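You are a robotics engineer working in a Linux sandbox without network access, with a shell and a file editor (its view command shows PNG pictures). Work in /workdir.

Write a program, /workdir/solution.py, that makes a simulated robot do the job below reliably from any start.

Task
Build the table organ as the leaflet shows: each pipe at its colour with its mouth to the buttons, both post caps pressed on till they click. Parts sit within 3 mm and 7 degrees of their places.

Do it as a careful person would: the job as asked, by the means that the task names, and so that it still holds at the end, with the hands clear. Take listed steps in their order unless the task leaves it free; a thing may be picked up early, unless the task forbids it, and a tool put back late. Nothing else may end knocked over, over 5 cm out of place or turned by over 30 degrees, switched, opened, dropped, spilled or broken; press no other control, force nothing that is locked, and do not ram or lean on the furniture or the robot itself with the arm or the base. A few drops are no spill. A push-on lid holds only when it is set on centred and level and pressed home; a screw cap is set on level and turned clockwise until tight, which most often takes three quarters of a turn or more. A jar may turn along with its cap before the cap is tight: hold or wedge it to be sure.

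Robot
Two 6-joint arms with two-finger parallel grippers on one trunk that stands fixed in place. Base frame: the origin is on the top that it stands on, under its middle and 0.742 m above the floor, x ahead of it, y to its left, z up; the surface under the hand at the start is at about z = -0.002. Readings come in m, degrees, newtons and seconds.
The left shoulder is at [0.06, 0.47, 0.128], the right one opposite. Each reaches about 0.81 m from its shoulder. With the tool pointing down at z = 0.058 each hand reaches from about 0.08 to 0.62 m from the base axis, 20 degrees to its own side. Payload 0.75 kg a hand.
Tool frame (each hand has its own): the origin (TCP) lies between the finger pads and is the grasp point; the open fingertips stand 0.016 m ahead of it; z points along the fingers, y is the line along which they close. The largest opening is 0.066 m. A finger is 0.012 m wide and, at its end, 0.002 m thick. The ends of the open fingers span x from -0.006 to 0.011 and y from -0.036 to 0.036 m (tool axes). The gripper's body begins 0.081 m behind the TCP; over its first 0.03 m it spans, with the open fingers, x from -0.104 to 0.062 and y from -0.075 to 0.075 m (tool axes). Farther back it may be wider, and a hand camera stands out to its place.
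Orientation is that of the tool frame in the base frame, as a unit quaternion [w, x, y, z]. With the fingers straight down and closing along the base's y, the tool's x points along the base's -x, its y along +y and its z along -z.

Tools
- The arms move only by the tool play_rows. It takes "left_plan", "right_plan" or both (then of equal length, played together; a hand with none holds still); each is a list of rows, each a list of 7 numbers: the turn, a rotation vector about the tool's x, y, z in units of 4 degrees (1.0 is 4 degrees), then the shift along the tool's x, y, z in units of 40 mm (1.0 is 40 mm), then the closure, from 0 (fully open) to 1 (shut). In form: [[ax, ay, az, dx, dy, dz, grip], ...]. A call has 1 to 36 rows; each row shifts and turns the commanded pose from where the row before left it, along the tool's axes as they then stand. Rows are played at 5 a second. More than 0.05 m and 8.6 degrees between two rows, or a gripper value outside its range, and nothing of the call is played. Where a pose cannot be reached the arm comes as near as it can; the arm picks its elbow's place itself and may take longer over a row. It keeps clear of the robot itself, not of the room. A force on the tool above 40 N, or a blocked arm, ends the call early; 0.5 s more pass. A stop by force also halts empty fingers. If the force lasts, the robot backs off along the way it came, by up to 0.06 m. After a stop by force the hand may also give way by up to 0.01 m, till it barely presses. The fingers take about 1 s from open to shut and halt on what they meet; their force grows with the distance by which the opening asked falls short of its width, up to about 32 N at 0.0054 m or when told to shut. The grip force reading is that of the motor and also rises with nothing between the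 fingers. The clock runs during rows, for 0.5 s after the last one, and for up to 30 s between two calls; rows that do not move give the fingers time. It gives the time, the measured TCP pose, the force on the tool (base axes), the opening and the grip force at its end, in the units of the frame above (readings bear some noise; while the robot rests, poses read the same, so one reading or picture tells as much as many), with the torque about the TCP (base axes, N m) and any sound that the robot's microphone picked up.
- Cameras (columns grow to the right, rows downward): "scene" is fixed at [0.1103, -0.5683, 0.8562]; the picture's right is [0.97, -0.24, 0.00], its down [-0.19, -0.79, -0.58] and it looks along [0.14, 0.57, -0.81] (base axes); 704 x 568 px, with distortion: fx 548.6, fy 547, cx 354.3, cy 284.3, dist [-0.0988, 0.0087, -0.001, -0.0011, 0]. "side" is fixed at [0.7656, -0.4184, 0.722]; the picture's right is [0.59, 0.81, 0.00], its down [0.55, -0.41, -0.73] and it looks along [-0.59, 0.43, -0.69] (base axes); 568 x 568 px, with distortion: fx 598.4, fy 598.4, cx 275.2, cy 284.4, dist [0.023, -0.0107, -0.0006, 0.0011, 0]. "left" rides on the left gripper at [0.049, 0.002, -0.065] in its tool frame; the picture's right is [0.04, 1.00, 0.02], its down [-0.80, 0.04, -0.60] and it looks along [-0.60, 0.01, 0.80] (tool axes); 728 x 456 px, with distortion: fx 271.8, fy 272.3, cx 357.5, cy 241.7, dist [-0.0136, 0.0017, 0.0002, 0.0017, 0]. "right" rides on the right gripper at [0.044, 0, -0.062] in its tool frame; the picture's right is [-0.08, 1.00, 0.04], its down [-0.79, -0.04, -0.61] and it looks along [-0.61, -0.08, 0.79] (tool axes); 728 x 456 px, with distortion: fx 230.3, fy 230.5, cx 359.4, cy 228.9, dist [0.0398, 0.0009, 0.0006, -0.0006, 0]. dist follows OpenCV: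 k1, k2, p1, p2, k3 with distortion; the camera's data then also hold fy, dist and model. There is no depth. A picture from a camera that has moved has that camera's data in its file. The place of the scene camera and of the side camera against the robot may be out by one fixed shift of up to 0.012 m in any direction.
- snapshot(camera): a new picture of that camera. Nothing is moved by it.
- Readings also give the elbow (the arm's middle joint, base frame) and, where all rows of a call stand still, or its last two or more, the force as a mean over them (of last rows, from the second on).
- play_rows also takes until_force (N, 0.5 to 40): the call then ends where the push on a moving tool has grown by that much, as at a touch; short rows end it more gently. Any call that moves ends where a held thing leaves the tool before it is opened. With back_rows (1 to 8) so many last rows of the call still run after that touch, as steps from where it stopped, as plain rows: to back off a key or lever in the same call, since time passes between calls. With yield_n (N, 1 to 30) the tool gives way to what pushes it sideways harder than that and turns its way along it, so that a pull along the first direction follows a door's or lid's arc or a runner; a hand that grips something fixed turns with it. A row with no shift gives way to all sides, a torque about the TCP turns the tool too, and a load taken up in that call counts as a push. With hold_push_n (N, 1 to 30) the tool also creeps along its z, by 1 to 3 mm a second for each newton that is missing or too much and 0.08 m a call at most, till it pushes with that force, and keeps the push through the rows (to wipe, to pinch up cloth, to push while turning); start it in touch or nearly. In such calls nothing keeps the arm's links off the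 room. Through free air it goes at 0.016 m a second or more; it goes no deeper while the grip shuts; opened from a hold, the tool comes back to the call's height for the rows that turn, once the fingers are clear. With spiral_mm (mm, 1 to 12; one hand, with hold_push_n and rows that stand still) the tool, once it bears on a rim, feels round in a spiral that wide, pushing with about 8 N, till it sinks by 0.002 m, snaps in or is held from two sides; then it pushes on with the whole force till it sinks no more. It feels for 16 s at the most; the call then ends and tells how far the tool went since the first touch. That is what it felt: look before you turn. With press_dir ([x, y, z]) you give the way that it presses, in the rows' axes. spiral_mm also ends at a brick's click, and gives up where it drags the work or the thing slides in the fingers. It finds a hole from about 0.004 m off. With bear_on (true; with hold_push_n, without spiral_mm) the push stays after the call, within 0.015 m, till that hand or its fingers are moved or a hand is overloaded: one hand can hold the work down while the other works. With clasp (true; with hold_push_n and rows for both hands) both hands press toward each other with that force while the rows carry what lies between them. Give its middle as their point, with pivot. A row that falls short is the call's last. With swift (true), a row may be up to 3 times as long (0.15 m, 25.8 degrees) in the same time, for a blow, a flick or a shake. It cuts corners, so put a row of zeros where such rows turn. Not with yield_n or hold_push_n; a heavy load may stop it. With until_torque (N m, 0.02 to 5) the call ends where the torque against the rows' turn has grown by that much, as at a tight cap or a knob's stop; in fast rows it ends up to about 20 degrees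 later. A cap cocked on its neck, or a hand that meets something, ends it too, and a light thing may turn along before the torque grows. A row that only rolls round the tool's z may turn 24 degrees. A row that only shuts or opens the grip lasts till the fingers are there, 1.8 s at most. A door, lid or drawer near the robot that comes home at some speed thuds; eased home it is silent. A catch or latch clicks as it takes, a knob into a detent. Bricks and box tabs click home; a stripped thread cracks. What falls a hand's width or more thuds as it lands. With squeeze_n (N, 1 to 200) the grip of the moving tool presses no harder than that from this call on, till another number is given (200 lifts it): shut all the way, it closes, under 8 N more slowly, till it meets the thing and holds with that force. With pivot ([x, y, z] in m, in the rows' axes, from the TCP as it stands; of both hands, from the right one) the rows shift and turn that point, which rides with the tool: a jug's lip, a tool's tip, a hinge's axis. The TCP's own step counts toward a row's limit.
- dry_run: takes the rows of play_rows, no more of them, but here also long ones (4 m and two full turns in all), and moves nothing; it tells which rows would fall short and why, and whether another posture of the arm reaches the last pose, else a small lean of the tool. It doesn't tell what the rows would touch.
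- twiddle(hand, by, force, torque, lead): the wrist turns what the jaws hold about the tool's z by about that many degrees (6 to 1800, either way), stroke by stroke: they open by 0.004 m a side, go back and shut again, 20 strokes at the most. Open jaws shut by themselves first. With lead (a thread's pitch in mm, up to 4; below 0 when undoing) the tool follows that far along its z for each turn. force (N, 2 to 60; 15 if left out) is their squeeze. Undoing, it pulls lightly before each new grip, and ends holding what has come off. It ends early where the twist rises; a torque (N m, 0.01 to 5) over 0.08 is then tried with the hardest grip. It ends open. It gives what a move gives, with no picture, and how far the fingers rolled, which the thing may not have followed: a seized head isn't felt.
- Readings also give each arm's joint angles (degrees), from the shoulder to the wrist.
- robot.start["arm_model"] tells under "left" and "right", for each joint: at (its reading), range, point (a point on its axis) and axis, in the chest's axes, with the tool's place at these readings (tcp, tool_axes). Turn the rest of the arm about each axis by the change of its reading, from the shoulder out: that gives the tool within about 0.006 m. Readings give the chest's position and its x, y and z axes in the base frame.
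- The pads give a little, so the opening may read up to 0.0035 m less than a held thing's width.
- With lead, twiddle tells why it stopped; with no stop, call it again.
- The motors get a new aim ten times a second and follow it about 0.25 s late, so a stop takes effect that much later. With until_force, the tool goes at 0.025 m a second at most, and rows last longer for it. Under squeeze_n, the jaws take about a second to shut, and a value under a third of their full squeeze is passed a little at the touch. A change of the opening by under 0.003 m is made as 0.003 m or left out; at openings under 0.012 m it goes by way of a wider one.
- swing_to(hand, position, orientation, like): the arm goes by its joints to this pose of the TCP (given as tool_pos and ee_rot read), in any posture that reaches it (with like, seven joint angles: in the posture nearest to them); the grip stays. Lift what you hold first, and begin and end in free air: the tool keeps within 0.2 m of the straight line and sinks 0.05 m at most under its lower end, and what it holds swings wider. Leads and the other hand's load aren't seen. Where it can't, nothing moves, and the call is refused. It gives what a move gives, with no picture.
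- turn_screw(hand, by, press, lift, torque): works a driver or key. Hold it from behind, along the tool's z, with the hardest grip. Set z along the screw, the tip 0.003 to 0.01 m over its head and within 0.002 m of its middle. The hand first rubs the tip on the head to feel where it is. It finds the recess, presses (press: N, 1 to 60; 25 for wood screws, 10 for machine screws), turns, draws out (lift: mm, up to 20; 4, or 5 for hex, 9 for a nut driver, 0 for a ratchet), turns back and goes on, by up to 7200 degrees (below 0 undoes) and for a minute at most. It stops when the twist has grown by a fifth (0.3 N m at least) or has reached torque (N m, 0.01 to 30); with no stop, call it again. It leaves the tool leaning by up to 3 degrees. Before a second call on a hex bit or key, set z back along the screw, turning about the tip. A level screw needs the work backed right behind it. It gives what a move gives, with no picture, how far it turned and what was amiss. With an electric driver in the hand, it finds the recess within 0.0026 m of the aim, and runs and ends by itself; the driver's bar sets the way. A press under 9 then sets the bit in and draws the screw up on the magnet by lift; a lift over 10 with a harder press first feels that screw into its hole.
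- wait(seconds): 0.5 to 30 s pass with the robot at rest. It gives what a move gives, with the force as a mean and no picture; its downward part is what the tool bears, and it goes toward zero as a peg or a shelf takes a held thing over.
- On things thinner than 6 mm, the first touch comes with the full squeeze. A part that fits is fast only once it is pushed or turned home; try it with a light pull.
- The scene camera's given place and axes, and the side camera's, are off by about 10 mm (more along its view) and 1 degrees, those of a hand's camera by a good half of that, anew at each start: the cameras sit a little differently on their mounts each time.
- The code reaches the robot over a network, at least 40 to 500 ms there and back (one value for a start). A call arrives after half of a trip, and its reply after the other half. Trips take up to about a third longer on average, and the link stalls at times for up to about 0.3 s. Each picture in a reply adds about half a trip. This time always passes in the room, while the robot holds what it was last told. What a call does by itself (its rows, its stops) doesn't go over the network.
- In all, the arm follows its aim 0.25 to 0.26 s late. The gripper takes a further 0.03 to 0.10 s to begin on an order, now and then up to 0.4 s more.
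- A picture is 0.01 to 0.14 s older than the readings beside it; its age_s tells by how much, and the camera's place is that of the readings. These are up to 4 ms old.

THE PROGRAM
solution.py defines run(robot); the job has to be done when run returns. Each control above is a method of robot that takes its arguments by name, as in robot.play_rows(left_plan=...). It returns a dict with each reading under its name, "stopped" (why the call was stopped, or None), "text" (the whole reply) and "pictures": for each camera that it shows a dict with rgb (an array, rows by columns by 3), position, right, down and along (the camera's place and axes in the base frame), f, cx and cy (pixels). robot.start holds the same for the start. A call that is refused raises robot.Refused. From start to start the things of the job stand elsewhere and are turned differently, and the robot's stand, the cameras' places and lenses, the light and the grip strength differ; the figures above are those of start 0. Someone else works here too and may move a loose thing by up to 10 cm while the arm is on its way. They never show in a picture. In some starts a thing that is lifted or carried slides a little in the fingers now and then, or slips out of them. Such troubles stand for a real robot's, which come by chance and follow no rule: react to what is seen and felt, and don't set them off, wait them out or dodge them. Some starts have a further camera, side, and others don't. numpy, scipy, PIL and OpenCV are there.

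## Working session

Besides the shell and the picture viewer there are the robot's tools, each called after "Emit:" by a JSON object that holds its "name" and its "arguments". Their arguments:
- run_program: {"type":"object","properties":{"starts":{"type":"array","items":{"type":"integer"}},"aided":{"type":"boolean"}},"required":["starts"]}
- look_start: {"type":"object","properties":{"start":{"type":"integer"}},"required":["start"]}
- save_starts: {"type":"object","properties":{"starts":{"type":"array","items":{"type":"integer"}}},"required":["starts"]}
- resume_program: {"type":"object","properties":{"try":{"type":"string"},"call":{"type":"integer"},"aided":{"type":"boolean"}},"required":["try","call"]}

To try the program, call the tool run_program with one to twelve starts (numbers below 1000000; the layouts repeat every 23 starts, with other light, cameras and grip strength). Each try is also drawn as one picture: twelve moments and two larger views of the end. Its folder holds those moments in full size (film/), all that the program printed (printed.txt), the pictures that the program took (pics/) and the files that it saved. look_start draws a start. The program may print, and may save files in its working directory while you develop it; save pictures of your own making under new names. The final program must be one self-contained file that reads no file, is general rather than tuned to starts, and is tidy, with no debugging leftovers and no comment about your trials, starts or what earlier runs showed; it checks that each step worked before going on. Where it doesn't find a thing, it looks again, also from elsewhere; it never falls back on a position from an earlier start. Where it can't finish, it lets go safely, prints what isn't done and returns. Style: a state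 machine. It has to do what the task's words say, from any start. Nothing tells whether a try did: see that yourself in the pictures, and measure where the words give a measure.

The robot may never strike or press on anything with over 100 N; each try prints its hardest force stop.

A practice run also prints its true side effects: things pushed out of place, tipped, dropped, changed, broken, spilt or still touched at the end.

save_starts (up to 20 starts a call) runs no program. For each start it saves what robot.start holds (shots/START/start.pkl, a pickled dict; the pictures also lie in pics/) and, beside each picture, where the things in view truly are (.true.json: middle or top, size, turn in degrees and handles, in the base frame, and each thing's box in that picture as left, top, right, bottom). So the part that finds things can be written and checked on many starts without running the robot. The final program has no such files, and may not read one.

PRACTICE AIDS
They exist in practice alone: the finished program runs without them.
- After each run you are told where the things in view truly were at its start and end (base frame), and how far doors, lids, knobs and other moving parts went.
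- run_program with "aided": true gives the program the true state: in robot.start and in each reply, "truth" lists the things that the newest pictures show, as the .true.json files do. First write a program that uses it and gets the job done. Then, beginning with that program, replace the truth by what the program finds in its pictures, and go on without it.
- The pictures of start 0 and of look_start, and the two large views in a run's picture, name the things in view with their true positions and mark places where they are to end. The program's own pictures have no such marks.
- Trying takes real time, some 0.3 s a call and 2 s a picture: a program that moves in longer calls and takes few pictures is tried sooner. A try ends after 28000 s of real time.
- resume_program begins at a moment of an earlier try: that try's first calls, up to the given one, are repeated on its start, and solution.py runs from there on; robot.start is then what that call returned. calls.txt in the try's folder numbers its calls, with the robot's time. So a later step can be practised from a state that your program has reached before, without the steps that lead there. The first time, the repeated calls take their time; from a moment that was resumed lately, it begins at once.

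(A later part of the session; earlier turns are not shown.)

View /workdir/tmp/m.png

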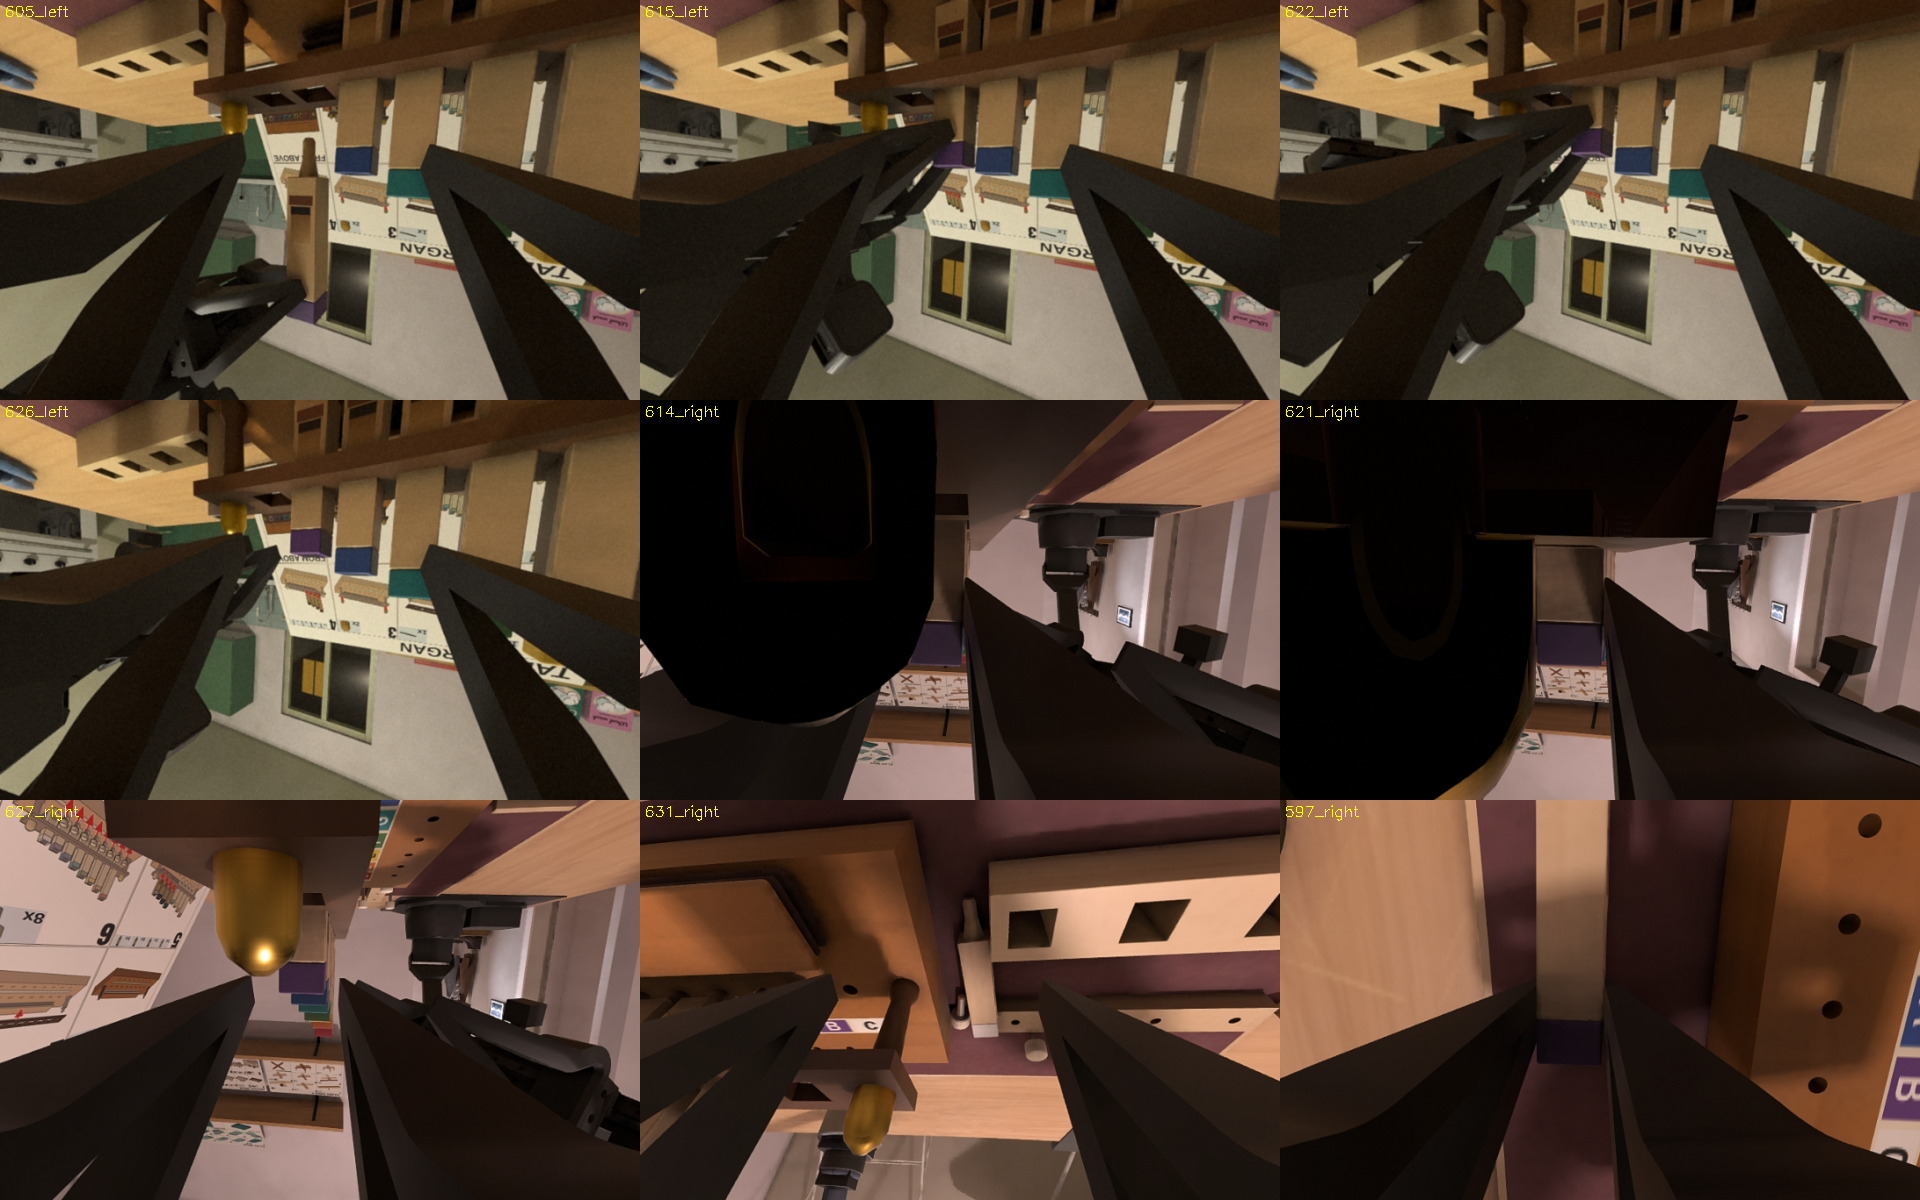

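```bash
cd /workdir; cat src/80_hands.py src/70_crew.py
```

```text
# ---------------------------------------------------------------- handling parts

class Hands(Crew):
    """The crew's ways of finding, measuring and taking parts."""

    # Where to look on the arm's side: a place in the mat's frame, azimuth, elevation and distance.
    STATIONS = [((-160, 0, -30), 90, 75, 260), ((34, 290, 50), 220, 45, 230), ((34, 290, 50), 140, 45, 230),
                ((-20, 340, -10), 120, 80, 290), ((-180, 310, -35), 90, 85, 270),
                ((-110, 190, -25), 180, 70, 220), ((-90, 440, -25), 200, 75, 240), ((40, 440, -30), 100, 65, 240),
                ((40, 200, 0), 270, 80, 270), ((-30, 70, 0), 170, 65, 230), ((-290, 170, -40), 30, 75, 260)]
    FRONT_STATIONS = [((-25, 50, 45), 205, 35, 190), ((-25, 50, 45), 150, 35, 190)]
    CHEST_STATION = ((-40, 0, 0), 165, 60, 230)

    def scan(self, arm, station, swing=0):
        """Takes a picture from a station; the list is empty if it cannot be reached."""
        (x, y, z), azimuth, elevation, distance = station
        depth, rise = (25, (-45, 20, 90)) if z > 0 else (70, (2,))
        points = [self.scene.at(x + dx, arm.sign * y + dy, z + dz)
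                  for dx in (-depth, 0, depth) for dy in (-110, -55, 0, 55, 110) for dz in rise]
        azimuth = turn_of(self.scene.mat)[2] + arm.sign * (azimuth + swing) * DEG
        choices = [(abs(change) / 15 + back / 50, heading(azimuth, (elevation + change) * DEG), distance + back)
                   for change in (0, -12, 12, -24) for back in (0, 50)]
        return self.look(arm, points, choices, without=self.scene.parts)

    def free_arm(self, point):
        """The nearer one of the arms that carry nothing."""
        return min((arm for arm in self.arms if not arm.load), key=lambda arm: norm(arm.shoulder - point))

    def peer(self, part, points, distance):
        """Takes a picture of these points from some way above."""
        choices = [(self.rng.uniform(0, 1.5) + back / 40, heading(azimuth * DEG, elevation * DEG), distance + back)
                   for azimuth in range(0, 360, 45) for elevation in (45, 62, 80) for back in (0, 50, 110)]
        return self.look(self.free_arm(np.mean(points, 0)), points, choices, without=[part], avoid=part.solids)

    def spot(self, part, views, upright, ruled_out=()):
        """Tries to make out a part in these views."""
        part.place = detect(self.scene, part, views, upright, ruled_out, self.rng)
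        if part.place is not None and part.kind == "pipe":
            part.votes[:] = 0
            screens = Obstacles(self.scene.solids([part]))
            for view in nearest_views(views, carry(part.pose, part.shape.skin), screens, 6):
                self.sight(part, view, pose(carry(part.pose, part.badge)), leeway(3, 2))
            part.heed_votes()
        return part.place is not None

    def tour(self, part, near):
        """Pictures from more and more places, the nearest to a point first."""
        ground = np.r_[near[:2], self.scene.ground(near) + 15]
        for _ in range(2):
            yield self.peer(part, ground + skin(box((-60, 60), (-60, 60), (0, 1)), 40), 230)
        stations = sorted(itertools.product(self.arms, self.STATIONS), key=lambda entry: norm(
            (self.scene.at(*np.multiply(entry[1][0], (1, entry[0].sign, 1))) - near)[:2]))
        for swing, (arm, station) in itertools.product((0, 100), stations):
            yield self.scan(arm, station, swing)

    def search(self, part, near, elsewhere):
        """Looks about until the part is found, near a point or else anywhere but there, and a close look agrees."""
        views, ruled_out = [], []
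        for fresh in self.tour(part, near):
            views += fresh
            for upright in (True, False)[part.kind == "cap":] if fresh and len(views) > 1 else ():
                if self.spot(part, views[-12:], upright, ruled_out[-4:] + [near] * elsewhere):
                    if self.still_there(part):
                        return True
                    ruled_out.append(carry(part.pose, part.badge))
                    part.place = None
        return False

    def still_there(self, part):
        points, distance = carry(part.pose, part.shape.skin), 130 if part.round else 190
        return any(self.confirm(part, view) for _ in range(2) for view in self.peer(part, points, distance))

    def sight(self, part, view, pivot, spreads, motion=np.eye(4)):
        screens = Obstacles(self.scene.solids([part]))
        fit = sight(part.shape, motion @ part.pose, pivot, spreads, view, screens, self.rng)
        if part.kind == "pipe" and fit.support > 0.45:
            note_mouth(self.scene, part, fit.pose, view, screens)
        return fit

    def confirm(self, part, view):
        """Takes a loose part's pose anew from a close view; tells whether it is still there.

        Which way a small part lies is judged from the earlier close views as well. A lying pipe
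        has to fit better than a standing one, as the chest's long edges resemble it.
        """
        screens = Obstacles(self.scene.solids([part]))
        frame, support = best_fit(part, [part.pose] * 4, [view], screens, self.rng)
        if part.kind == "cap" or part.round and support < 0.7:
            views = nearest_views([view, *part.views], carry(part.pose, part.shape.skin), screens)
            frame, _ = best_fit(part, [frame, *tumbled_poses(self.scene, part, view)], views, screens, self.rng)
            frame, support = best_fit(part, [frame] * 3, [view], screens, self.rng)
        if part.kind == "pipe" and abs(frame[2, 2]) < 0.4:
            flat = flat_fit(part, frame, view, screens, self.rng)
            frame = flat.pose if flat.support > support else frame
            support = max(flat.support, support) - 0.05
        lead = colour_lead(part, frame, [view], screens)
        if part.round:
            support += 0.05 * lead if lead > 0.18 else -0.18
        if support < part.sure or lead < -0.35:
            return False
        part.pose, part.views = aligned(part.pose, frame) if part.round else frame, [view, *part.views[:1]]
        return True

    def sight_chest(self, view, motion=np.eye(4)):
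        chest = self.scene.wind_chest
        return self.sight(chest, view, motion @ chest.pose, leeway((3.5, 3.5, 1.5), (0.3, 0.3, 0.7)), motion)

    def follow_chest(self, views):
        """Takes from these views how far the chest has crept on the mat."""
        chest, fits = self.scene.chest, map(self.sight_chest, views)
        slides = [fit.change * fit.spreads for fit in fits if fit.support > 0.5 and fit.count > 100]
        if slides:
            self.scene.shift(chest @ twist(0.8 * np.mean(slides, 0) * (1, 1, 0, 0, 0, 1)) @ inverse(chest))

    def check_chest(self):
        """Looks whether the chest has been pushed, however far."""
        scene = self.scene
        for view in self.scan(self.free_arm(scene.at(0, 0, 0)), self.CHEST_STATION):
            frame = self.calibration.search(view, scene.chest, 110, np.arange(-20, 21, 2), [scene.scale])[1]
            leap = frame @ inverse(scene.chest)
            if self.sight_chest(view, leap).support > max(self.sight_chest(view).support + 0.08, 0.5):
                scene.shift(leap)
            self.follow_chest([view])

    def seek_mouth(self, part, enough):
        """Looks at a pipe's faces until one leads by so many votes; tells whether it is another than was thought."""
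        for face in np.argsort(-part.votes) if part.kind == "pipe" else ():
            if np.diff(np.sort(part.votes))[-1] > enough:
                break
            points, facing = mouth_points(self.scene, part.pose, face)
            ways = [heading(azimuth * DEG, elevation * DEG)
                    for azimuth in range(0, 360, 20) for elevation in (15, 35, 55)]
            choices = [(3 * (1 - way @ facing) + distance / 80, way, distance)
                       for way in ways if way @ facing > 0.4 for distance in (130, 170, 220)]
            points = over_rim(self.scene, points + 2 * facing)
            for view in self.look(self.free_arm(points[0]), points, choices):
                self.sight(part, view, pose(part.middle), leeway(3, 2))
        return part.heed_votes()

    def holds(self, arm, part):
        return arm.grip == 1 and part.width_in(inverse(part.pose) @ arm.tool) - 5 < arm.opening < part.shape.width + 4

    def measure(self, part, view, landmark=None):
        """Takes a part's place from a view, if need be against a landmark in it, and returns the fit's support."""
        pivot, motion = part.holder @ pose(part.hinge), np.eye(4)
        depth = np.r_[0.006 * carry(inverse(pivot), view.eye), 0, 0, 0]
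        covariance = np.outer(depth, depth) + np.diag(leeway(0.08, 0.1) ** 2)
        if landmark:
            ground = self.sight(landmark, view, pivot, leeway(2.5, 0.5))
            if ground.support < 0.4:
                return 0.0
            motion, covariance = ground.motion, covariance + ground.covariance
        fit = self.sight(part, view, pivot, part.play, motion)
        if fit.support < 0.55 and view.arm is part.carrier:
            back = motion @ part.holder @ part.first_place @ inverse(part.pose)
            wider = self.sight(part, view, pivot, part.play * (2.5, 1, 2.5, 1.5, 3, 1.5), back)
            if wider.support > max(fit.support + 0.1, 0.5):
                fit, part.pose = wider, inverse(motion) @ wider.pose
                part.loosen()
        if fit.support < 0.4 + min(0.03 * fit.change @ fit.change, 0.16) or fit.count < 15:
            return 0.0
        part.take_clue(view.arm, inverse(motion) @ fit.pose, covariance + fit.covariance)
        return fit.support

    def view_in_hand(self, part, landmark=None):
        """Measures anew how a part lies in the fingers, since it may have slid."""
        if not self.holds(part.carrier, part):
            raise Setback(f"the {part.name} has left the fingers")
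        part.loosen()
        return self.measure(part, self.snap(part.carrier), landmark)

    def gauge(self, part, seat):
        """Measures a carried part against its seat with both cameras; a small one may be hidden once it is in."""
        own = self.view_in_hand(part, seat.landmark)
        other = self.measure(part, self.snap(self.scene.other(part.carrier)), seat.landmark)
        if not (own or other or part.round and seat.takes(part)):
            raise Setback(f"the {part.name} could not be made out at its seat")

    def watch(self, arm, seat, part, avoid=()):
        """Brings a camera to where it sees the part enter, across the way in which it is least known."""
        around = skin(column(part.shape.width / 2, (2, 14)), 20)
        offsets = self.scene.scale * POST_Y * np.array([Y, -Y]) if part.kind == "rack" else [0]
        points = carry(seat.frame, np.vstack([around + seat.lead + seat.entry * Z + offset for offset in offsets]))
        doubt, front = unit(part.doubt(seat.lead)), -seat.frame[:3, 0] * (part.kind == "pipe")
        choices = [(4 * (heading(azimuth) @ doubt) ** 2 - heading(azimuth) @ front + elevation / 40 + distance / 50
                    + self.rng.uniform(0, seat.steps / 10), heading(azimuth, elevation * DEG), distance)
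                   for azimuth in np.arange(0, 360, 20) * DEG for elevation in (15, 28, 42, 56)
                   for distance in (120, 150, 190, 240)]
        return self.look(arm, points, choices, [*avoid, *part.solids], [part])

    def verify(self, seat, part, views):
        """Tells whether a part that is let go sits in its seat; looks closer where these views deny it."""
        for arm in (None, *self.arms):
            views = self.watch(arm, seat, part) if arm else views
            part.loosen()
            supports = [self.measure(part, view, seat.landmark) for view in views]
            if max(supports, default=0) > part.sure and seat.takes(part):
                part.pose = seat.frame
                return not self.seek_mouth(part, 0.6)
        return False

    def approach(self, grasp, part):
        """Brings the open fingers up to a part and takes a picture there."""
        arm = grasp.arm
        arm.set_fingers(grasp.opening)
        self.go(arm, arm.posture(grasp.way_in(part.pose)[0]))
        return self.snap(arm)

    def take(self, grasp, part):
        """Goes the last of the way, in two stretches of which the second makes up for the first, and grips."""
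        arm, part.views = grasp.arm, []
        for tool in grasp.way_in(part.pose)[1:]:
            arm.line(tool, 8)
        arm.set_fingers(0)
        if not self.holds(arm, part):
            raise Setback(f"the fingers missed the {part.name}")
        part.pass_to(arm)
        part.place = pose(-carry(part.place, carry(grasp.tool, PAD)) * Y) @ part.place
        part.slack, part.tried = SLACKS[0], []

    def hoist(self, arm):
        """Draws the load out from under what covers it and raises it till it is free; a slanting rack would jam."""
        part = arm.load
        for _ in range(3):
            if self.scene.covers(part):
                arm.line(arm.tool @ pose(-20 * Z), 6)
        level = aligned(part.pose, pose(part.pose[:3, 3])) if part.kind == "rack" else part.pose
        goal = pose(max(self.scene.lift(part), 35) * Z) @ level @ inverse(part.place)
        arm.line(goal)
        if (goal - arm.tool)[2, 3] > 15:
            arm.lose_step()
            part.pass_to(None)
            self.withdraw(arm, part, part.opening)
            raise Setback(f"the {part.name} is stuck")

    def withdraw(self, arm, part, opening):
        """Opens the fingers and draws them back from a part."""
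        standoff = Grasp(arm, part, inverse(part.pose) @ arm.tool).standoff
        arm.set_fingers(opening)
        arm.line(arm.tool @ pose(-standoff * Z))

    def back_off(self, opening):
        """Draws the hands out of touch, the empty ones first."""
        for arm in self.arms:
            close = arm.grip > 0 and arm.hand_gap(arm.tool, arm.opening, self.scene.obstacles(arm)) < 12
            if not arm.load and (close or arm.grip == 1):
                arm.set_fingers(max(opening, arm.opening + 6 * (arm.grip == 1)))
                with suppress(Setback):
                    arm.line(arm.tool @ pose(-25 * Z))
        for arm in self.arms:
            if arm.load and self.scene.lift(arm.load):
                with suppress(Setback):
                    self.hoist(arm)
# ---------------------------------------------------------------- moving and looking

class Crew:
    """Both arms at work in the scene."""

    def __init__(self, robot):
        self.link = Link(robot)
        self.link.call("wait", seconds=1.0)
        self.arms = [Arm(self.link, side) for side in ("left", "right")]
        self.scene = Scene(self.arms)
        self.calibration = Calibration(self.scene)
        self.rng = np.random.default_rng(0)

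    def margin(self, arm):
        return 17 if self.calibration.count(arm) >= 6 else 50

    def route(self, arm, goal, margin):
        obstacles = self.scene.obstacles(arm)
        route = find_route(arm, arm.joints, goal, obstacles, margin, self.rng)
        if route or not arm.load:
            return route
        first, last = (way_out(arm, q, obstacles, margin) for q in (arm.joints, goal))
        route = find_route(arm, first[-1], last[-1], obstacles, margin, self.rng)
        return route and first[:-1] + route + last[-2::-1]

    def go(self, arm, goal):
        """Takes an arm to a posture; an idle other arm makes way."""
        other = self.scene.other(arm)
        if not other.load and arm.gap(goal, arm.opening, Obstacles(other.solids()), arm.cargo) < 12:
            self.park(other)
        route = self.route(arm, goal, self.margin(arm))
        if not route and not other.load:
            self.park(other)
        route = route or self.route(arm, goal, self.margin(arm)) or self.route(arm, goal, self.margin(arm) / 2)
        if not route:
            raise NoWay(f"no free way for the {arm.side} arm")
        arm.travel(route)

    def park(self, arm):
        goal = arm.solve(hand_down((270, arm.sign * 340, 260), -arm.sign * 45 * DEG, 15 * DEG))
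        if span(goal, arm.joints) > 40:
            route = self.route(arm, goal, self.margin(arm)) or self.route(arm, goal, self.margin(arm) / 3)
            if not route:
                raise NoWay(f"no free way back for the {arm.side} arm")
            arm.travel(route)

    def snap(self, arm):
        return View(arm, self.link.picture(arm.side), self.scene)

    def look(self, arm, points, choices, avoid=(), without=(), enough=0.9):
        """Pictures these points from the best of the choices (cost, direction, distance); gives one view or none."""
        scene, points, now = self.scene, np.reshape(points, (-1, 3)), arm.joints
        hands = [*avoid, *(scene.other(arm).solids() if scene.other(arm).load else [])]
        screens = Obstacles(scene.solids([arm.load, *without]) + hands)
        obstacles = Obstacles(scene.solids([arm.load]) + scene.keep_out() + hands)
        options = [(cost + span(q, now) / 500, q) for cost, direction, distance in choices
                   for q in viewpoints(arm, points.mean(0), direction, distance)]
        best, least = None, np.inf
        for cost, q in sorted(options, key=lambda option: option[0]):
            if cost >= least:
                break
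            if arm.gap(q, WIDEST, obstacles) > 12:
                share = arm.share_seen(q, points, screens)
                cost += 6 * max(0.0, 1 - share / enough)
                if share > 0 and cost < least:
                    best, least = q, cost
        if best is not None:
            with suppress(NoWay):
                self.go(arm, best)
                arm.set_fingers(WIDEST)
                return [self.snap(arm)]
        return []

    def find_chest(self, arm):
        """Looks down from several places until the chest is recognised."""
        for x, y, pitch in ((300, 55, 10), (270, 40, 3), (330, 90, 14), (260, -30, 14), (300, 170, 10), (220, 30, 0)):
            place = hand_down((x, arm.sign * y, 255), 0, pitch * DEG)
            goal = arm.reach(about(place[:3, 3], -arm.sign * (12 if y > 0 else 25) * DEG * X) @ place)
            if goal is not None:
                self.go(arm, goal)
                if self.calibration.add(self.snap(arm)):
                    return True
        return False

    def study_chest(self, arm, count, distances):
        """Looks at the chest in postures as different as can be."""
        scene = self.scene
        obstacles, screens = scene.obstacles(arm), Obstacles(scene.solids())
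        holes = carry(scene.chest, scene.scale * CHEST_HOLES + Z)
        options = [q for azimuth, elevation, distance, y in
                   itertools.product(range(0, 360, 45), (42, 60, 80), distances, (-40, 40))
                   for q in viewpoints(arm, scene.at(-35, y, 0), heading(azimuth * DEG, elevation * DEG), distance)]
        options, weights = np.array(options), np.array([2.5, 1.5, 1.5, 1, 1, 0.7])
        known = [view.read_joints for view, _, _ in self.calibration.sightings if view.arm is arm] or [arm.joints]
        novelty, chosen = norm((options[:, None] - known) * weights).min(1), []
        while len(chosen) < count and novelty.max() > 0:
            q = options[novelty.argmax()]
            novelty[novelty.argmax()] = 0
            if arm.gap(q, WIDEST, obstacles) > self.margin(arm) + 5 and arm.share_seen(q, holes, screens) > 0.7:
                chosen.append(q)
                novelty = np.minimum(novelty, norm((options - q) * weights))
        while chosen:
            self.go(arm, chosen.pop(int(np.argmin(span(np.array(chosen), arm.joints)))))
            self.calibration.add(self.snap(arm))
```

```bash
cd /workdir; cat src/40_paths.py src/20_arm.py
```

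```text
# ---------------------------------------------------------------- paths and viewpoints

LEVERS = np.array([450, 450, 350, 150, 200, 110])


def span(a, b):
    """About how far the arm's parts go between two postures."""
    return norm((a - b) * LEVERS)


def way_out(arm, q, obstacles, margin):
    """Postures that draw the load straight out of a tight place; q alone if there are none."""
    tool, least = arm.forward(q), arm.gap(q, arm.opening, obstacles, arm.cargo) - 2
    for way in (-X, Z, X, Y, -Y):
        postures = []
        for distance in range(0, 180, 15):
            onward = arm.reach(tool @ pose(distance * arm.load.place[:3, :3] @ way), -4 * DEG)
            if onward is None or span(onward, (postures or [q])[-1]) > 120:
                break
            postures.append(onward)
            gap = arm.gap(onward, arm.opening, obstacles, arm.cargo)
            if gap >= margin:
                return postures
            if gap < least:
                break
    return [q]


def find_route(arm, start, goal, obstacles, margin, rng):
    """Corners of a joint path that keeps the margin, save where its ends themselves do not."""
    opening, cargo = arm.opening, arm.cargo
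    ends = [(q, arm.gap(q, opening, obstacles, cargo) - 1.5) for q in (start, goal)]

    def free(q):
        needed = min(margin, *(gap + 0.12 * span(q, end) for end, gap in ends))
        return arm.gap(q, opening, obstacles, cargo) >= needed

    def clear(a, b):
        count = int(span(a, b) / 14) + 2
        order = sorted(range(1, count), key=lambda n: -(n & -n))
        return all(free(a + (b - a) * n / count) for n in order)

    def shortened(corners):
        for n in range(len(corners) - 1, 1, -1):
            if clear(corners[0], corners[n]):
                return corners[:1] + shortened(corners[n:])
        return corners[:1] + shortened(corners[1:]) if corners else []

    if clear(start, goal):
        return [start, goal]
    trees = [[start]], [[goal]]
    for attempt in range(500):
        side = attempt % 2
        if attempt < 60:
            way = unit(Z + attempt / 60 * rng.normal(size=3)) * rng.uniform(40, 170)
            q = arm.solve(pose(way) @ arm.forward(ends[side][0]))
        else:
            q = start + (goal - start) * rng.uniform(-0.1, 1.1, 6)
            q += rng.normal((0, -15, 0, 0, 0, 0), 10 + attempt / 25) * DEG
        if q is None:
            continue
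        q = np.clip(q, JOINT_LOW, JOINT_HIGH)
        if not free(q):
            continue
        branches = [next((branch for branch in sorted(tree, key=lambda b: span(b[-1], q))[:3]
                          if clear(branch[-1], q)), None) for tree in trees]
        if all(branches):
            return shortened(branches[0] + [q] + branches[1][::-1])
        for tree, branch in zip(trees, branches):
            if branch:
                tree.append(branch + [q])
    return None


def viewpoints(arm, target, direction, distance, squint=19 * DEG):
    """Postures in which the hand's camera sees a target, past the fingers, from a direction."""
    toward = spin_z(np.arctan2(direction[1], direction[0])) @ spin_y(np.pi + np.arccos(direction[2]))
    for roll in np.arange(0, 360, 30) * DEG:
        axes = toward @ spin_z(roll) @ spin_y(squint)
        q = arm.reach(pose(target + distance * direction - axes @ arm.mount[:3, 3], axes), 2 * DEG)
        if q is not None:
            yield q


def hand_down(place, azimuth=0.0, pitch=0.0):
    """A tool pose whose fingers point down, and by the pitch toward the azimuth."""
    return pose(place, spin_z(azimuth) @ spin_y(np.pi - pitch))
# ---------------------------------------------------------------- the arms

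UPPER_ARM = np.array([59.55, 0.0, 300.0])
FOREARM, HAND = 300.0, 199.8
WIDEST = 66.0
PAD, TIP = np.array([2.0, 0.0, 12.0]), np.array([2.0, 0.0, 16.0])
GRIP_PLAY = leeway((3, 2, 3), (2, 5, 2))
JOINT_LOW = np.array([-165, -90, 22, -166, 14, -168]) * DEG
JOINT_HIGH = np.array([165, 66, 160, 166, 121, 168]) * DEG
USUAL_SAG = np.array([0, 0.115, 0.115, 0.45, 0.4, 0]) * DEG
USUAL_FRICTION = np.array([0.32, 0.24, 0.22, 0.1, 0.1, 0.25]) * DEG
LOAD_FRICTION = np.array([0, 0.055, 0.055, 0, 0, 0]) * DEG
HAND_SOLIDS = np.array([box((-37, 31), (-76, 76), (-112, -78)), box((-113, -62), (-27, 27), (-138, -88)),
                        box((-62, -36), (-14, 14), (-132, -108)), column(38, (-228, -112))])
UPPER_ARM_SOLID = taper(0, (-45, 45), (-45, 45), 330, (-35, 95), (-45, 45))
FOREARM_SOLID = column(38, (-20, 300))
HAND_SKIN = np.vstack([skin(solid, 24) for solid in HAND_SOLIDS])
FOREARM_SKIN = skin(FOREARM_SOLID, 45)


def spin_z(angle):
    c, s = np.cos(angle), np.sin(angle)
    return np.array([[c, -s, 0], [s, c, 0], [0, 0, 1]])


def spin_y(angle):
    c, s = np.cos(angle), np.sin(angle)
    return np.array([[c, 0, s], [0, 1, 0], [-s, 0, c]])


def finger_solids(opening, levels=(16, -40, -50, -80)):
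    """Both fingers in the tool frame, cut into slices at these levels of z."""
    table = np.array([(-80, -22, 24, 6, 29), (-50, -28, 33, 5, 29), (-40, -23, 26, 4.5, 26.5), (16, -4.5, 8.5, 0, 2)])

    def section(z, side):
        x0, x1, inner, outer = (np.interp(z, table[:, 0], table[:, n]) for n in range(1, 5))
        return z, (x0, x1), (side * (opening / 2 + inner), side * (opening / 2 + outer))

    return np.array([taper(*section(a, side), *section(b, side))
                     for side in (-1, 1) for a, b in zip(levels, levels[1:])])


@lru_cache(None)
def finger_skin(opening):
    slices = finger_solids(opening, (16, 6, -6, -22, -40, -50, -80))
    points = np.vstack([skin(solid, 9 - 0.2 * solid[:, 2].mean()) for solid in slices])
    return np.unique(points.round(3), axis=0)


class Arm:
    """One arm: its kinematics with the calibrated joint offsets, and its soft, sticking drive."""

    def __init__(self, link, side):
        self.link, self.side = link, side
        self.sign = 1 if side == "left" else -1
        self.shoulder = np.array([60.0, self.sign * 470.0, 128.0])
        self.senses = np.array([-self.sign, 1, 1, -self.sign, 1, -self.sign])
        self.offsets, self.mount_error = np.zeros(6), np.zeros(6)
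        self.sag, self.friction = USUAL_SAG.copy(), USUAL_FRICTION.copy()
        self.lags, self.residual, self.drag = [], np.zeros(6), np.zeros(6)
        self.command, self.in_step = self.read_tool, False
        self.grip, self.load, self.palette = 0.0, None, {"dark": [(35, 32, 28)]}
        picture = link.picture(side)
        self.mount = inverse(self.read_tool) @ camera_pose(picture)
        edges = np.array([(15, 15), np.array(picture["rgb"].shape[1::-1]) - 15])
        self.field = (edges - (picture["cx"], picture["cy"])) / picture["f"]
        x, y, z = self.mount[:3, 3]
        self.camera_solid = box((24, x + 17), (y - 11, y + 11), (-92, z + 4))
        self.camera_skin = skin(self.camera_solid, 16)

    @property
    def read_joints(self):
        return np.delete(self.link.state[self.side + "_joint angles"], 2) * self.senses * DEG

    @property
    def read_tool(self):
        w, *vector = self.link.state[self.side + "_ee_rot"]
        vector = np.array(vector)
        told = turn(2 * np.arctan2(norm(vector), w) * unit(vector))
        axes = between(told, self.forward(self.read_joints), 0.4)[:3, :3]
        return pose(1000 * np.array(self.link.state[self.side + "_tool_pos"]), axes)

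    @property
    def opening(self):
        return 1000 * self.link.state[self.side + "_opening"]

    @property
    def tool(self):
        return self.correction(self.read_joints) @ self.read_tool

    @property
    def joints(self):
        coarse = self.read_joints + self.offsets
        fine = self.solve(self.tool)
        return fine if fine is not None and np.abs(fine - coarse).max() < DEG else coarse

    @property
    def cargo(self):
        """Points on the load, in the tool frame."""
        return carry(self.load.place, self.load.shape.skin) if self.load else None

    @property
    def mount_fix(self):
        return twist(self.mount_error)

    def correction(self, read_joints):
        return self.forward(read_joints + self.offsets) @ inverse(self.forward(read_joints))

    def frames(self, q):
        """The frames of upper arm, forearm and tool."""
        upper = spin_z(q[0]) @ spin_y(q[1])
        elbow = self.shoulder + upper @ UPPER_ARM
        fore = upper @ spin_y(q[2]) @ spin_z(q[3])
        hand = fore @ spin_y(q[4]) @ spin_z(q[5])
        tip = elbow + FOREARM * fore[:, 2] + HAND * hand[:, 2]
        return pose(self.shoulder, upper), pose(elbow, fore), pose(tip, hand)

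    def forward(self, q):
        return self.frames(q)[2]

    def solve(self, tool):
        """Joint angles for a tool pose, elbow up and wrist not flipped; None if too far."""
        wrist = tool[:3, 3] - HAND * tool[:3, 2] - self.shoulder
        upper, crook = norm(UPPER_ARM), np.arctan2(UPPER_ARM[0], UPPER_ARM[2])
        cosine = (wrist @ wrist - upper ** 2 - FOREARM ** 2) / (2 * upper * FOREARM)
        if abs(cosine) > 1:
            return None
        waist, bend = np.arctan2(wrist[1], wrist[0]), np.arccos(cosine)
        lean = np.arctan2(norm(wrist[:2]), wrist[2]) - np.arctan2(FOREARM * np.sin(bend), upper + FOREARM * cosine)
        m = (spin_z(waist) @ spin_y(lean + bend)).T @ tool[:3, :3]
        return np.array([waist, lean - crook, bend + crook, np.arctan2(m[1, 2], m[0, 2]),
                         np.arctan2(norm(m[:2, 2]), m[2, 2]), np.arctan2(m[2, 1], -m[2, 0])])

    def reach(self, tool, reserve=0.0):
        q = self.solve(tool)
        inside = q is not None and np.all(q > JOINT_LOW + reserve) and np.all(q < JOINT_HIGH - reserve)
        return q if inside else None

    def posture(self, tool):
        q = self.reach(tool, -4 * DEG)
        if q is None:
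            raise NoWay(f"the {self.side} arm cannot reach there")
        return q

    def hand_solids(self, opening):
        return np.concatenate([finger_solids(opening), HAND_SOLIDS, [self.camera_solid]])

    def solids(self, q=None, opening=None):
        upper, fore, tool = self.frames(self.joints if q is None else q)
        return [*carry(tool, self.hand_solids(opening or self.opening)),
                carry(fore, FOREARM_SOLID), carry(upper, UPPER_ARM_SOLID)]

    def hand_gap(self, tool, opening, obstacles):
        """The room around the hand; its body is to keep farther off than its fingertips."""
        points = np.vstack([finger_skin(round(opening)), HAND_SKIN, self.camera_skin])
        return (obstacles.gaps(carry(tool, points)) - np.clip(-0.13 * points[:, 2], 0, 10)).min()

    def gap(self, q, opening, obstacles, cargo=None):
        """The room around hand, forearm and cargo."""
        _, fore, tool = self.frames(q)
        room = min(self.hand_gap(tool, opening, obstacles), obstacles.gaps(carry(fore, FOREARM_SKIN)).min() - 10)
        if q[4] > 85 * DEG:
            front = HAND_SKIN[HAND_SKIN[:, 2] > -140]
            if norm(carry(inverse(fore) @ tool, front)[:, :2]).min() < 25:
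                return -5.0
        return room if cargo is None else min(room, obstacles.gaps(carry(tool, cargo)).min())

    def share_seen(self, q, points, obstacles):
        """The share of these points that the hand's camera would see in a posture."""
        tool = self.forward(q)
        camera = tool @ self.mount @ self.mount_fix
        local = carry(inverse(camera), points)
        flat = local[:, :2] / np.maximum(local[:, 2:], 1)
        fingers = Obstacles(carry(tool, finger_solids(WIDEST)))
        hidden = obstacles.hide(camera[:3, 3], points, -0.5) | fingers.hide(camera[:3, 3], points, 2)
        return np.mean(np.all((flat > self.field[0]) & (flat < self.field[1]), 1) & ~hidden)

    def weight_torques(self, q, push=0.0):
        """The joints' torques from the arm's weight and from a downward force at the fingertips."""
        upper, fore, tool = self.frames(q)
        elbow, wrist = fore[:3, 3], tool[:3, 3] - HAND * tool[:3, 2]
        places = np.array([self.shoulder + 0.68 * (elbow - self.shoulder), (elbow + wrist) / 2,
                           carry(tool, (-9, 0, -110)), carry(tool, PAD)])
        weights = np.array([7.8, 10.9, 10.9, push])
        pitch_axis = fore[:3, 1]
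        joints = ((self.shoulder, Z, 0), (self.shoulder, upper[:3, 1], 0), (elbow, upper[:3, 1], 1),
                  (wrist, fore[:3, 2], 2), (wrist, pitch_axis, 2), (wrist, tool[:3, 2], 2))
        levers = [(weights[n:] @ (places[n:] - point), axis) for point, axis, n in joints]
        return np.array([lever[0] * axis[1] - lever[1] * axis[0] for lever, axis in levers]) / 1000

    def lag(self, torques):
        """How far the joints rest from their command under these torques, dragged as they are."""
        return self.sag * torques - (self.friction + LOAD_FRICTION * np.abs(torques)) * self.drag

    def aim(self, q, push=0.0):
        """The command under which the joints rest at q and bear down as if with a further weight."""
        return self.forward(q - self.offsets - self.lag(self.weight_torques(q, -push)) - self.residual)

    def learn(self, fresh):
        """Takes the present lag behind the command into the model of sag and friction."""
        q, asked = self.joints, self.solve(self.command)
        if asked is None or np.abs(q - self.offsets - asked).max() > 5 * DEG:
            self.lose_step()
            raise Setback(f"the {self.side} arm did not follow")
        lag, torques = q - self.offsets - asked, self.weight_torques(q)
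        if fresh:
            self.lags.append((torques, -self.drag, lag + LOAD_FRICTION * np.abs(torques) * self.drag))
            for n, (loads, drags, lags) in enumerate(np.array(self.lags).T):
                terms = np.vstack([np.c_[loads, drags], np.diag([2.0, 1.5])])
                sums = np.r_[lags, 2.0 * USUAL_SAG[n], 1.5 * USUAL_FRICTION[n]]
                self.sag[n], self.friction[n] = np.linalg.lstsq(terms, sums, rcond=None)[0]
        self.residual = np.clip(lag - self.lag(torques), -DEG, DEG)

    def anchor(self):
        """Gives the command outright, since rows only add to a command that is not told back."""
        command = self.command if self.in_step else self.aim(self.joints)
        vector = turn_of(command)
        half = norm(vector) / 2
        self.link.call("swing_to", hand=self.side, position=(command[:3, 3] / 1000).tolist(),
                       orientation=np.r_[np.cos(half), np.sin(half) * unit(vector)].tolist(),
                       like=list(self.link.state[self.side + "_joint angles"]))
        self.command, self.in_step = command, True

    def lose_step(self):
        self.in_step, self.drag, self.residual = False, np.zeros(6), np.zeros(6)

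    def play(self, commands):
        if not self.in_step:
            self.anchor()
        rows = []
        for command in commands:
            first, whole = self.command, inverse(self.command) @ command
            count = int(max(norm(whole[:3, 3]) / 49, norm(turn_of(whole)) / (8.5 * DEG))) + 1
            for n in range(count):
                following = between(first, command, (n + 1) / count)
                step, self.command = inverse(self.command) @ following, following
                rows.append(np.r_[turn_of(step) / (4 * DEG), step[:3, 3] / 40, self.grip].round(6).tolist())
            self.command = command
        for n in range(0, len(rows), 36):
            stopped = self.link.call("play_rows", **{self.side + "_plan": rows[n:n + 36]})
            if stopped:
                self.lose_step()
                raise Setback(f"the {self.side} arm was stopped: {stopped}")

    def follow(self, path):
        """Plays a path of joint angles, a row each, with sag and friction made up for."""
        if not self.in_step:
            self.anchor()
        commands = []
        for before, q in zip(path, path[1:]):
            self.drag = np.clip(self.drag + (q - before) / (0.05 * DEG), -1, 1)
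            commands.append(self.aim(q))
        self.play(commands)

    def travel(self, corners):
        """Goes through free air along straight lines in joint space."""
        path = np.vstack([np.linspace(a, b, int(np.abs(b - a).max() / (3 * DEG)) + 2)
                          for a, b in zip(corners, corners[1:])])
        tools = [self.forward(q) for q in path]
        steps = [inverse(a) @ b for a, b in zip(tools, tools[1:])]
        efforts = [max(norm(step[:3, 3]) / 42, norm(turn_of(step)) / (7.8 * DEG), np.abs(change).max() / (10 * DEG))
                   for step, change in zip(steps, np.diff(path, axis=0))]
        clock = np.r_[0, np.cumsum(efforts)]
        times = clock[-1] * eased(clock[-1])
        self.residual = np.zeros(6)
        self.follow(np.array([np.interp(times, clock, joint) for joint in path.T]).T)
        self.anchor()
        self.learn(fresh=True)

    def line(self, goal, pace=10.0, free=True):
        """Goes straight to a tool pose at a pace in mm a row; free tells that it ends out of touch."""
        start = self.tool
        step = inverse(start) @ goal
        rows = max(norm(step[:3, 3]) / pace, norm(turn_of(step)) / (4 * DEG))
        path = [self.solve(between(start, goal, share)) for share in eased(rows)]
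        if any(q is None for q in path) or np.abs(np.diff(path, axis=0)).max() > 40 * DEG:
            raise NoWay(f"the {self.side} arm cannot go straight there")
        self.follow(path)
        if free:
            self.learn(fresh=norm(step[:3, 3]) > 15)

    def feel(self):
        """Lets the held part sink, feeling round for the way in where it bears on a rim; tells whether it clicked."""
        clicks = self.link.clicks
        self.link.call("play_rows", **{self.side + "_plan": [[0] * 6 + [self.grip]] * 3},
                       hold_push_n=2, spiral_mm=4, press_dir=(-self.tool[2, :3]).tolist())
        self.lose_step()
        self.anchor()
        return self.link.clicks > clicks

    def press(self, most):
        """Presses straight down, ever harder up to a force, till a click is heard; tells whether it was."""
        q, clicks, push = self.joints, self.link.clicks, 15.0
        while self.link.clicks == clicks and self.link.state[self.side + "_force"][2] < most and push < 4 * most:
            push += 7
            self.play([self.aim(q, push - short) for short in (4, 0, 0)])
        self.play([self.aim(q, push * share) for share in (0.8, 0.6, 0.4, 0.2, 0.05, 0.05)])
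        return self.link.clicks > clicks

    def set_fingers(self, opening):
        grip = float(np.clip(1 - opening / WIDEST, 0, 1))
        if grip != self.grip:
            if not self.in_step:
                self.anchor()
            self.grip = grip
            self.play([self.command] * 2)


def eased(rows):
    """Shares of a way, one for each row, that takes so many rows at full pace and ends gently."""
    paces = [0.7, 0.3] if rows < 0.7 else [0.5] + [1.0] * int(rows - 0.35) + [0.55, 0.22, 0.08]
    return np.r_[0, np.cumsum(paces)] / np.sum(paces)


def camera_pose(picture):
    u, _, v = np.linalg.svd(np.array([picture["right"], picture["down"], picture["along"]], float).T)
    return pose(1000 * np.array(picture["position"]), u @ v)


class Link:
    """The connection to the robot; it keeps the newest readings."""

    def __init__(self, robot):
        self.robot, self.state, self.clicks = robot, robot.start, 0

    def call(self, control, **arguments):
        """Runs a control and returns why it was stopped or refused, else None."""
        try:
            self.state = getattr(self.robot, control)(**arguments)
        except self.robot.Refused as refusal:
            return str(refusal)
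        self.clicks += any(sound in str(self.state.get("heard")) for sound in ("click", "snap"))
        return self.state["stopped"]

    def picture(self, camera):
        return self.robot.snapshot(camera=camera)["pictures"][camera]
```

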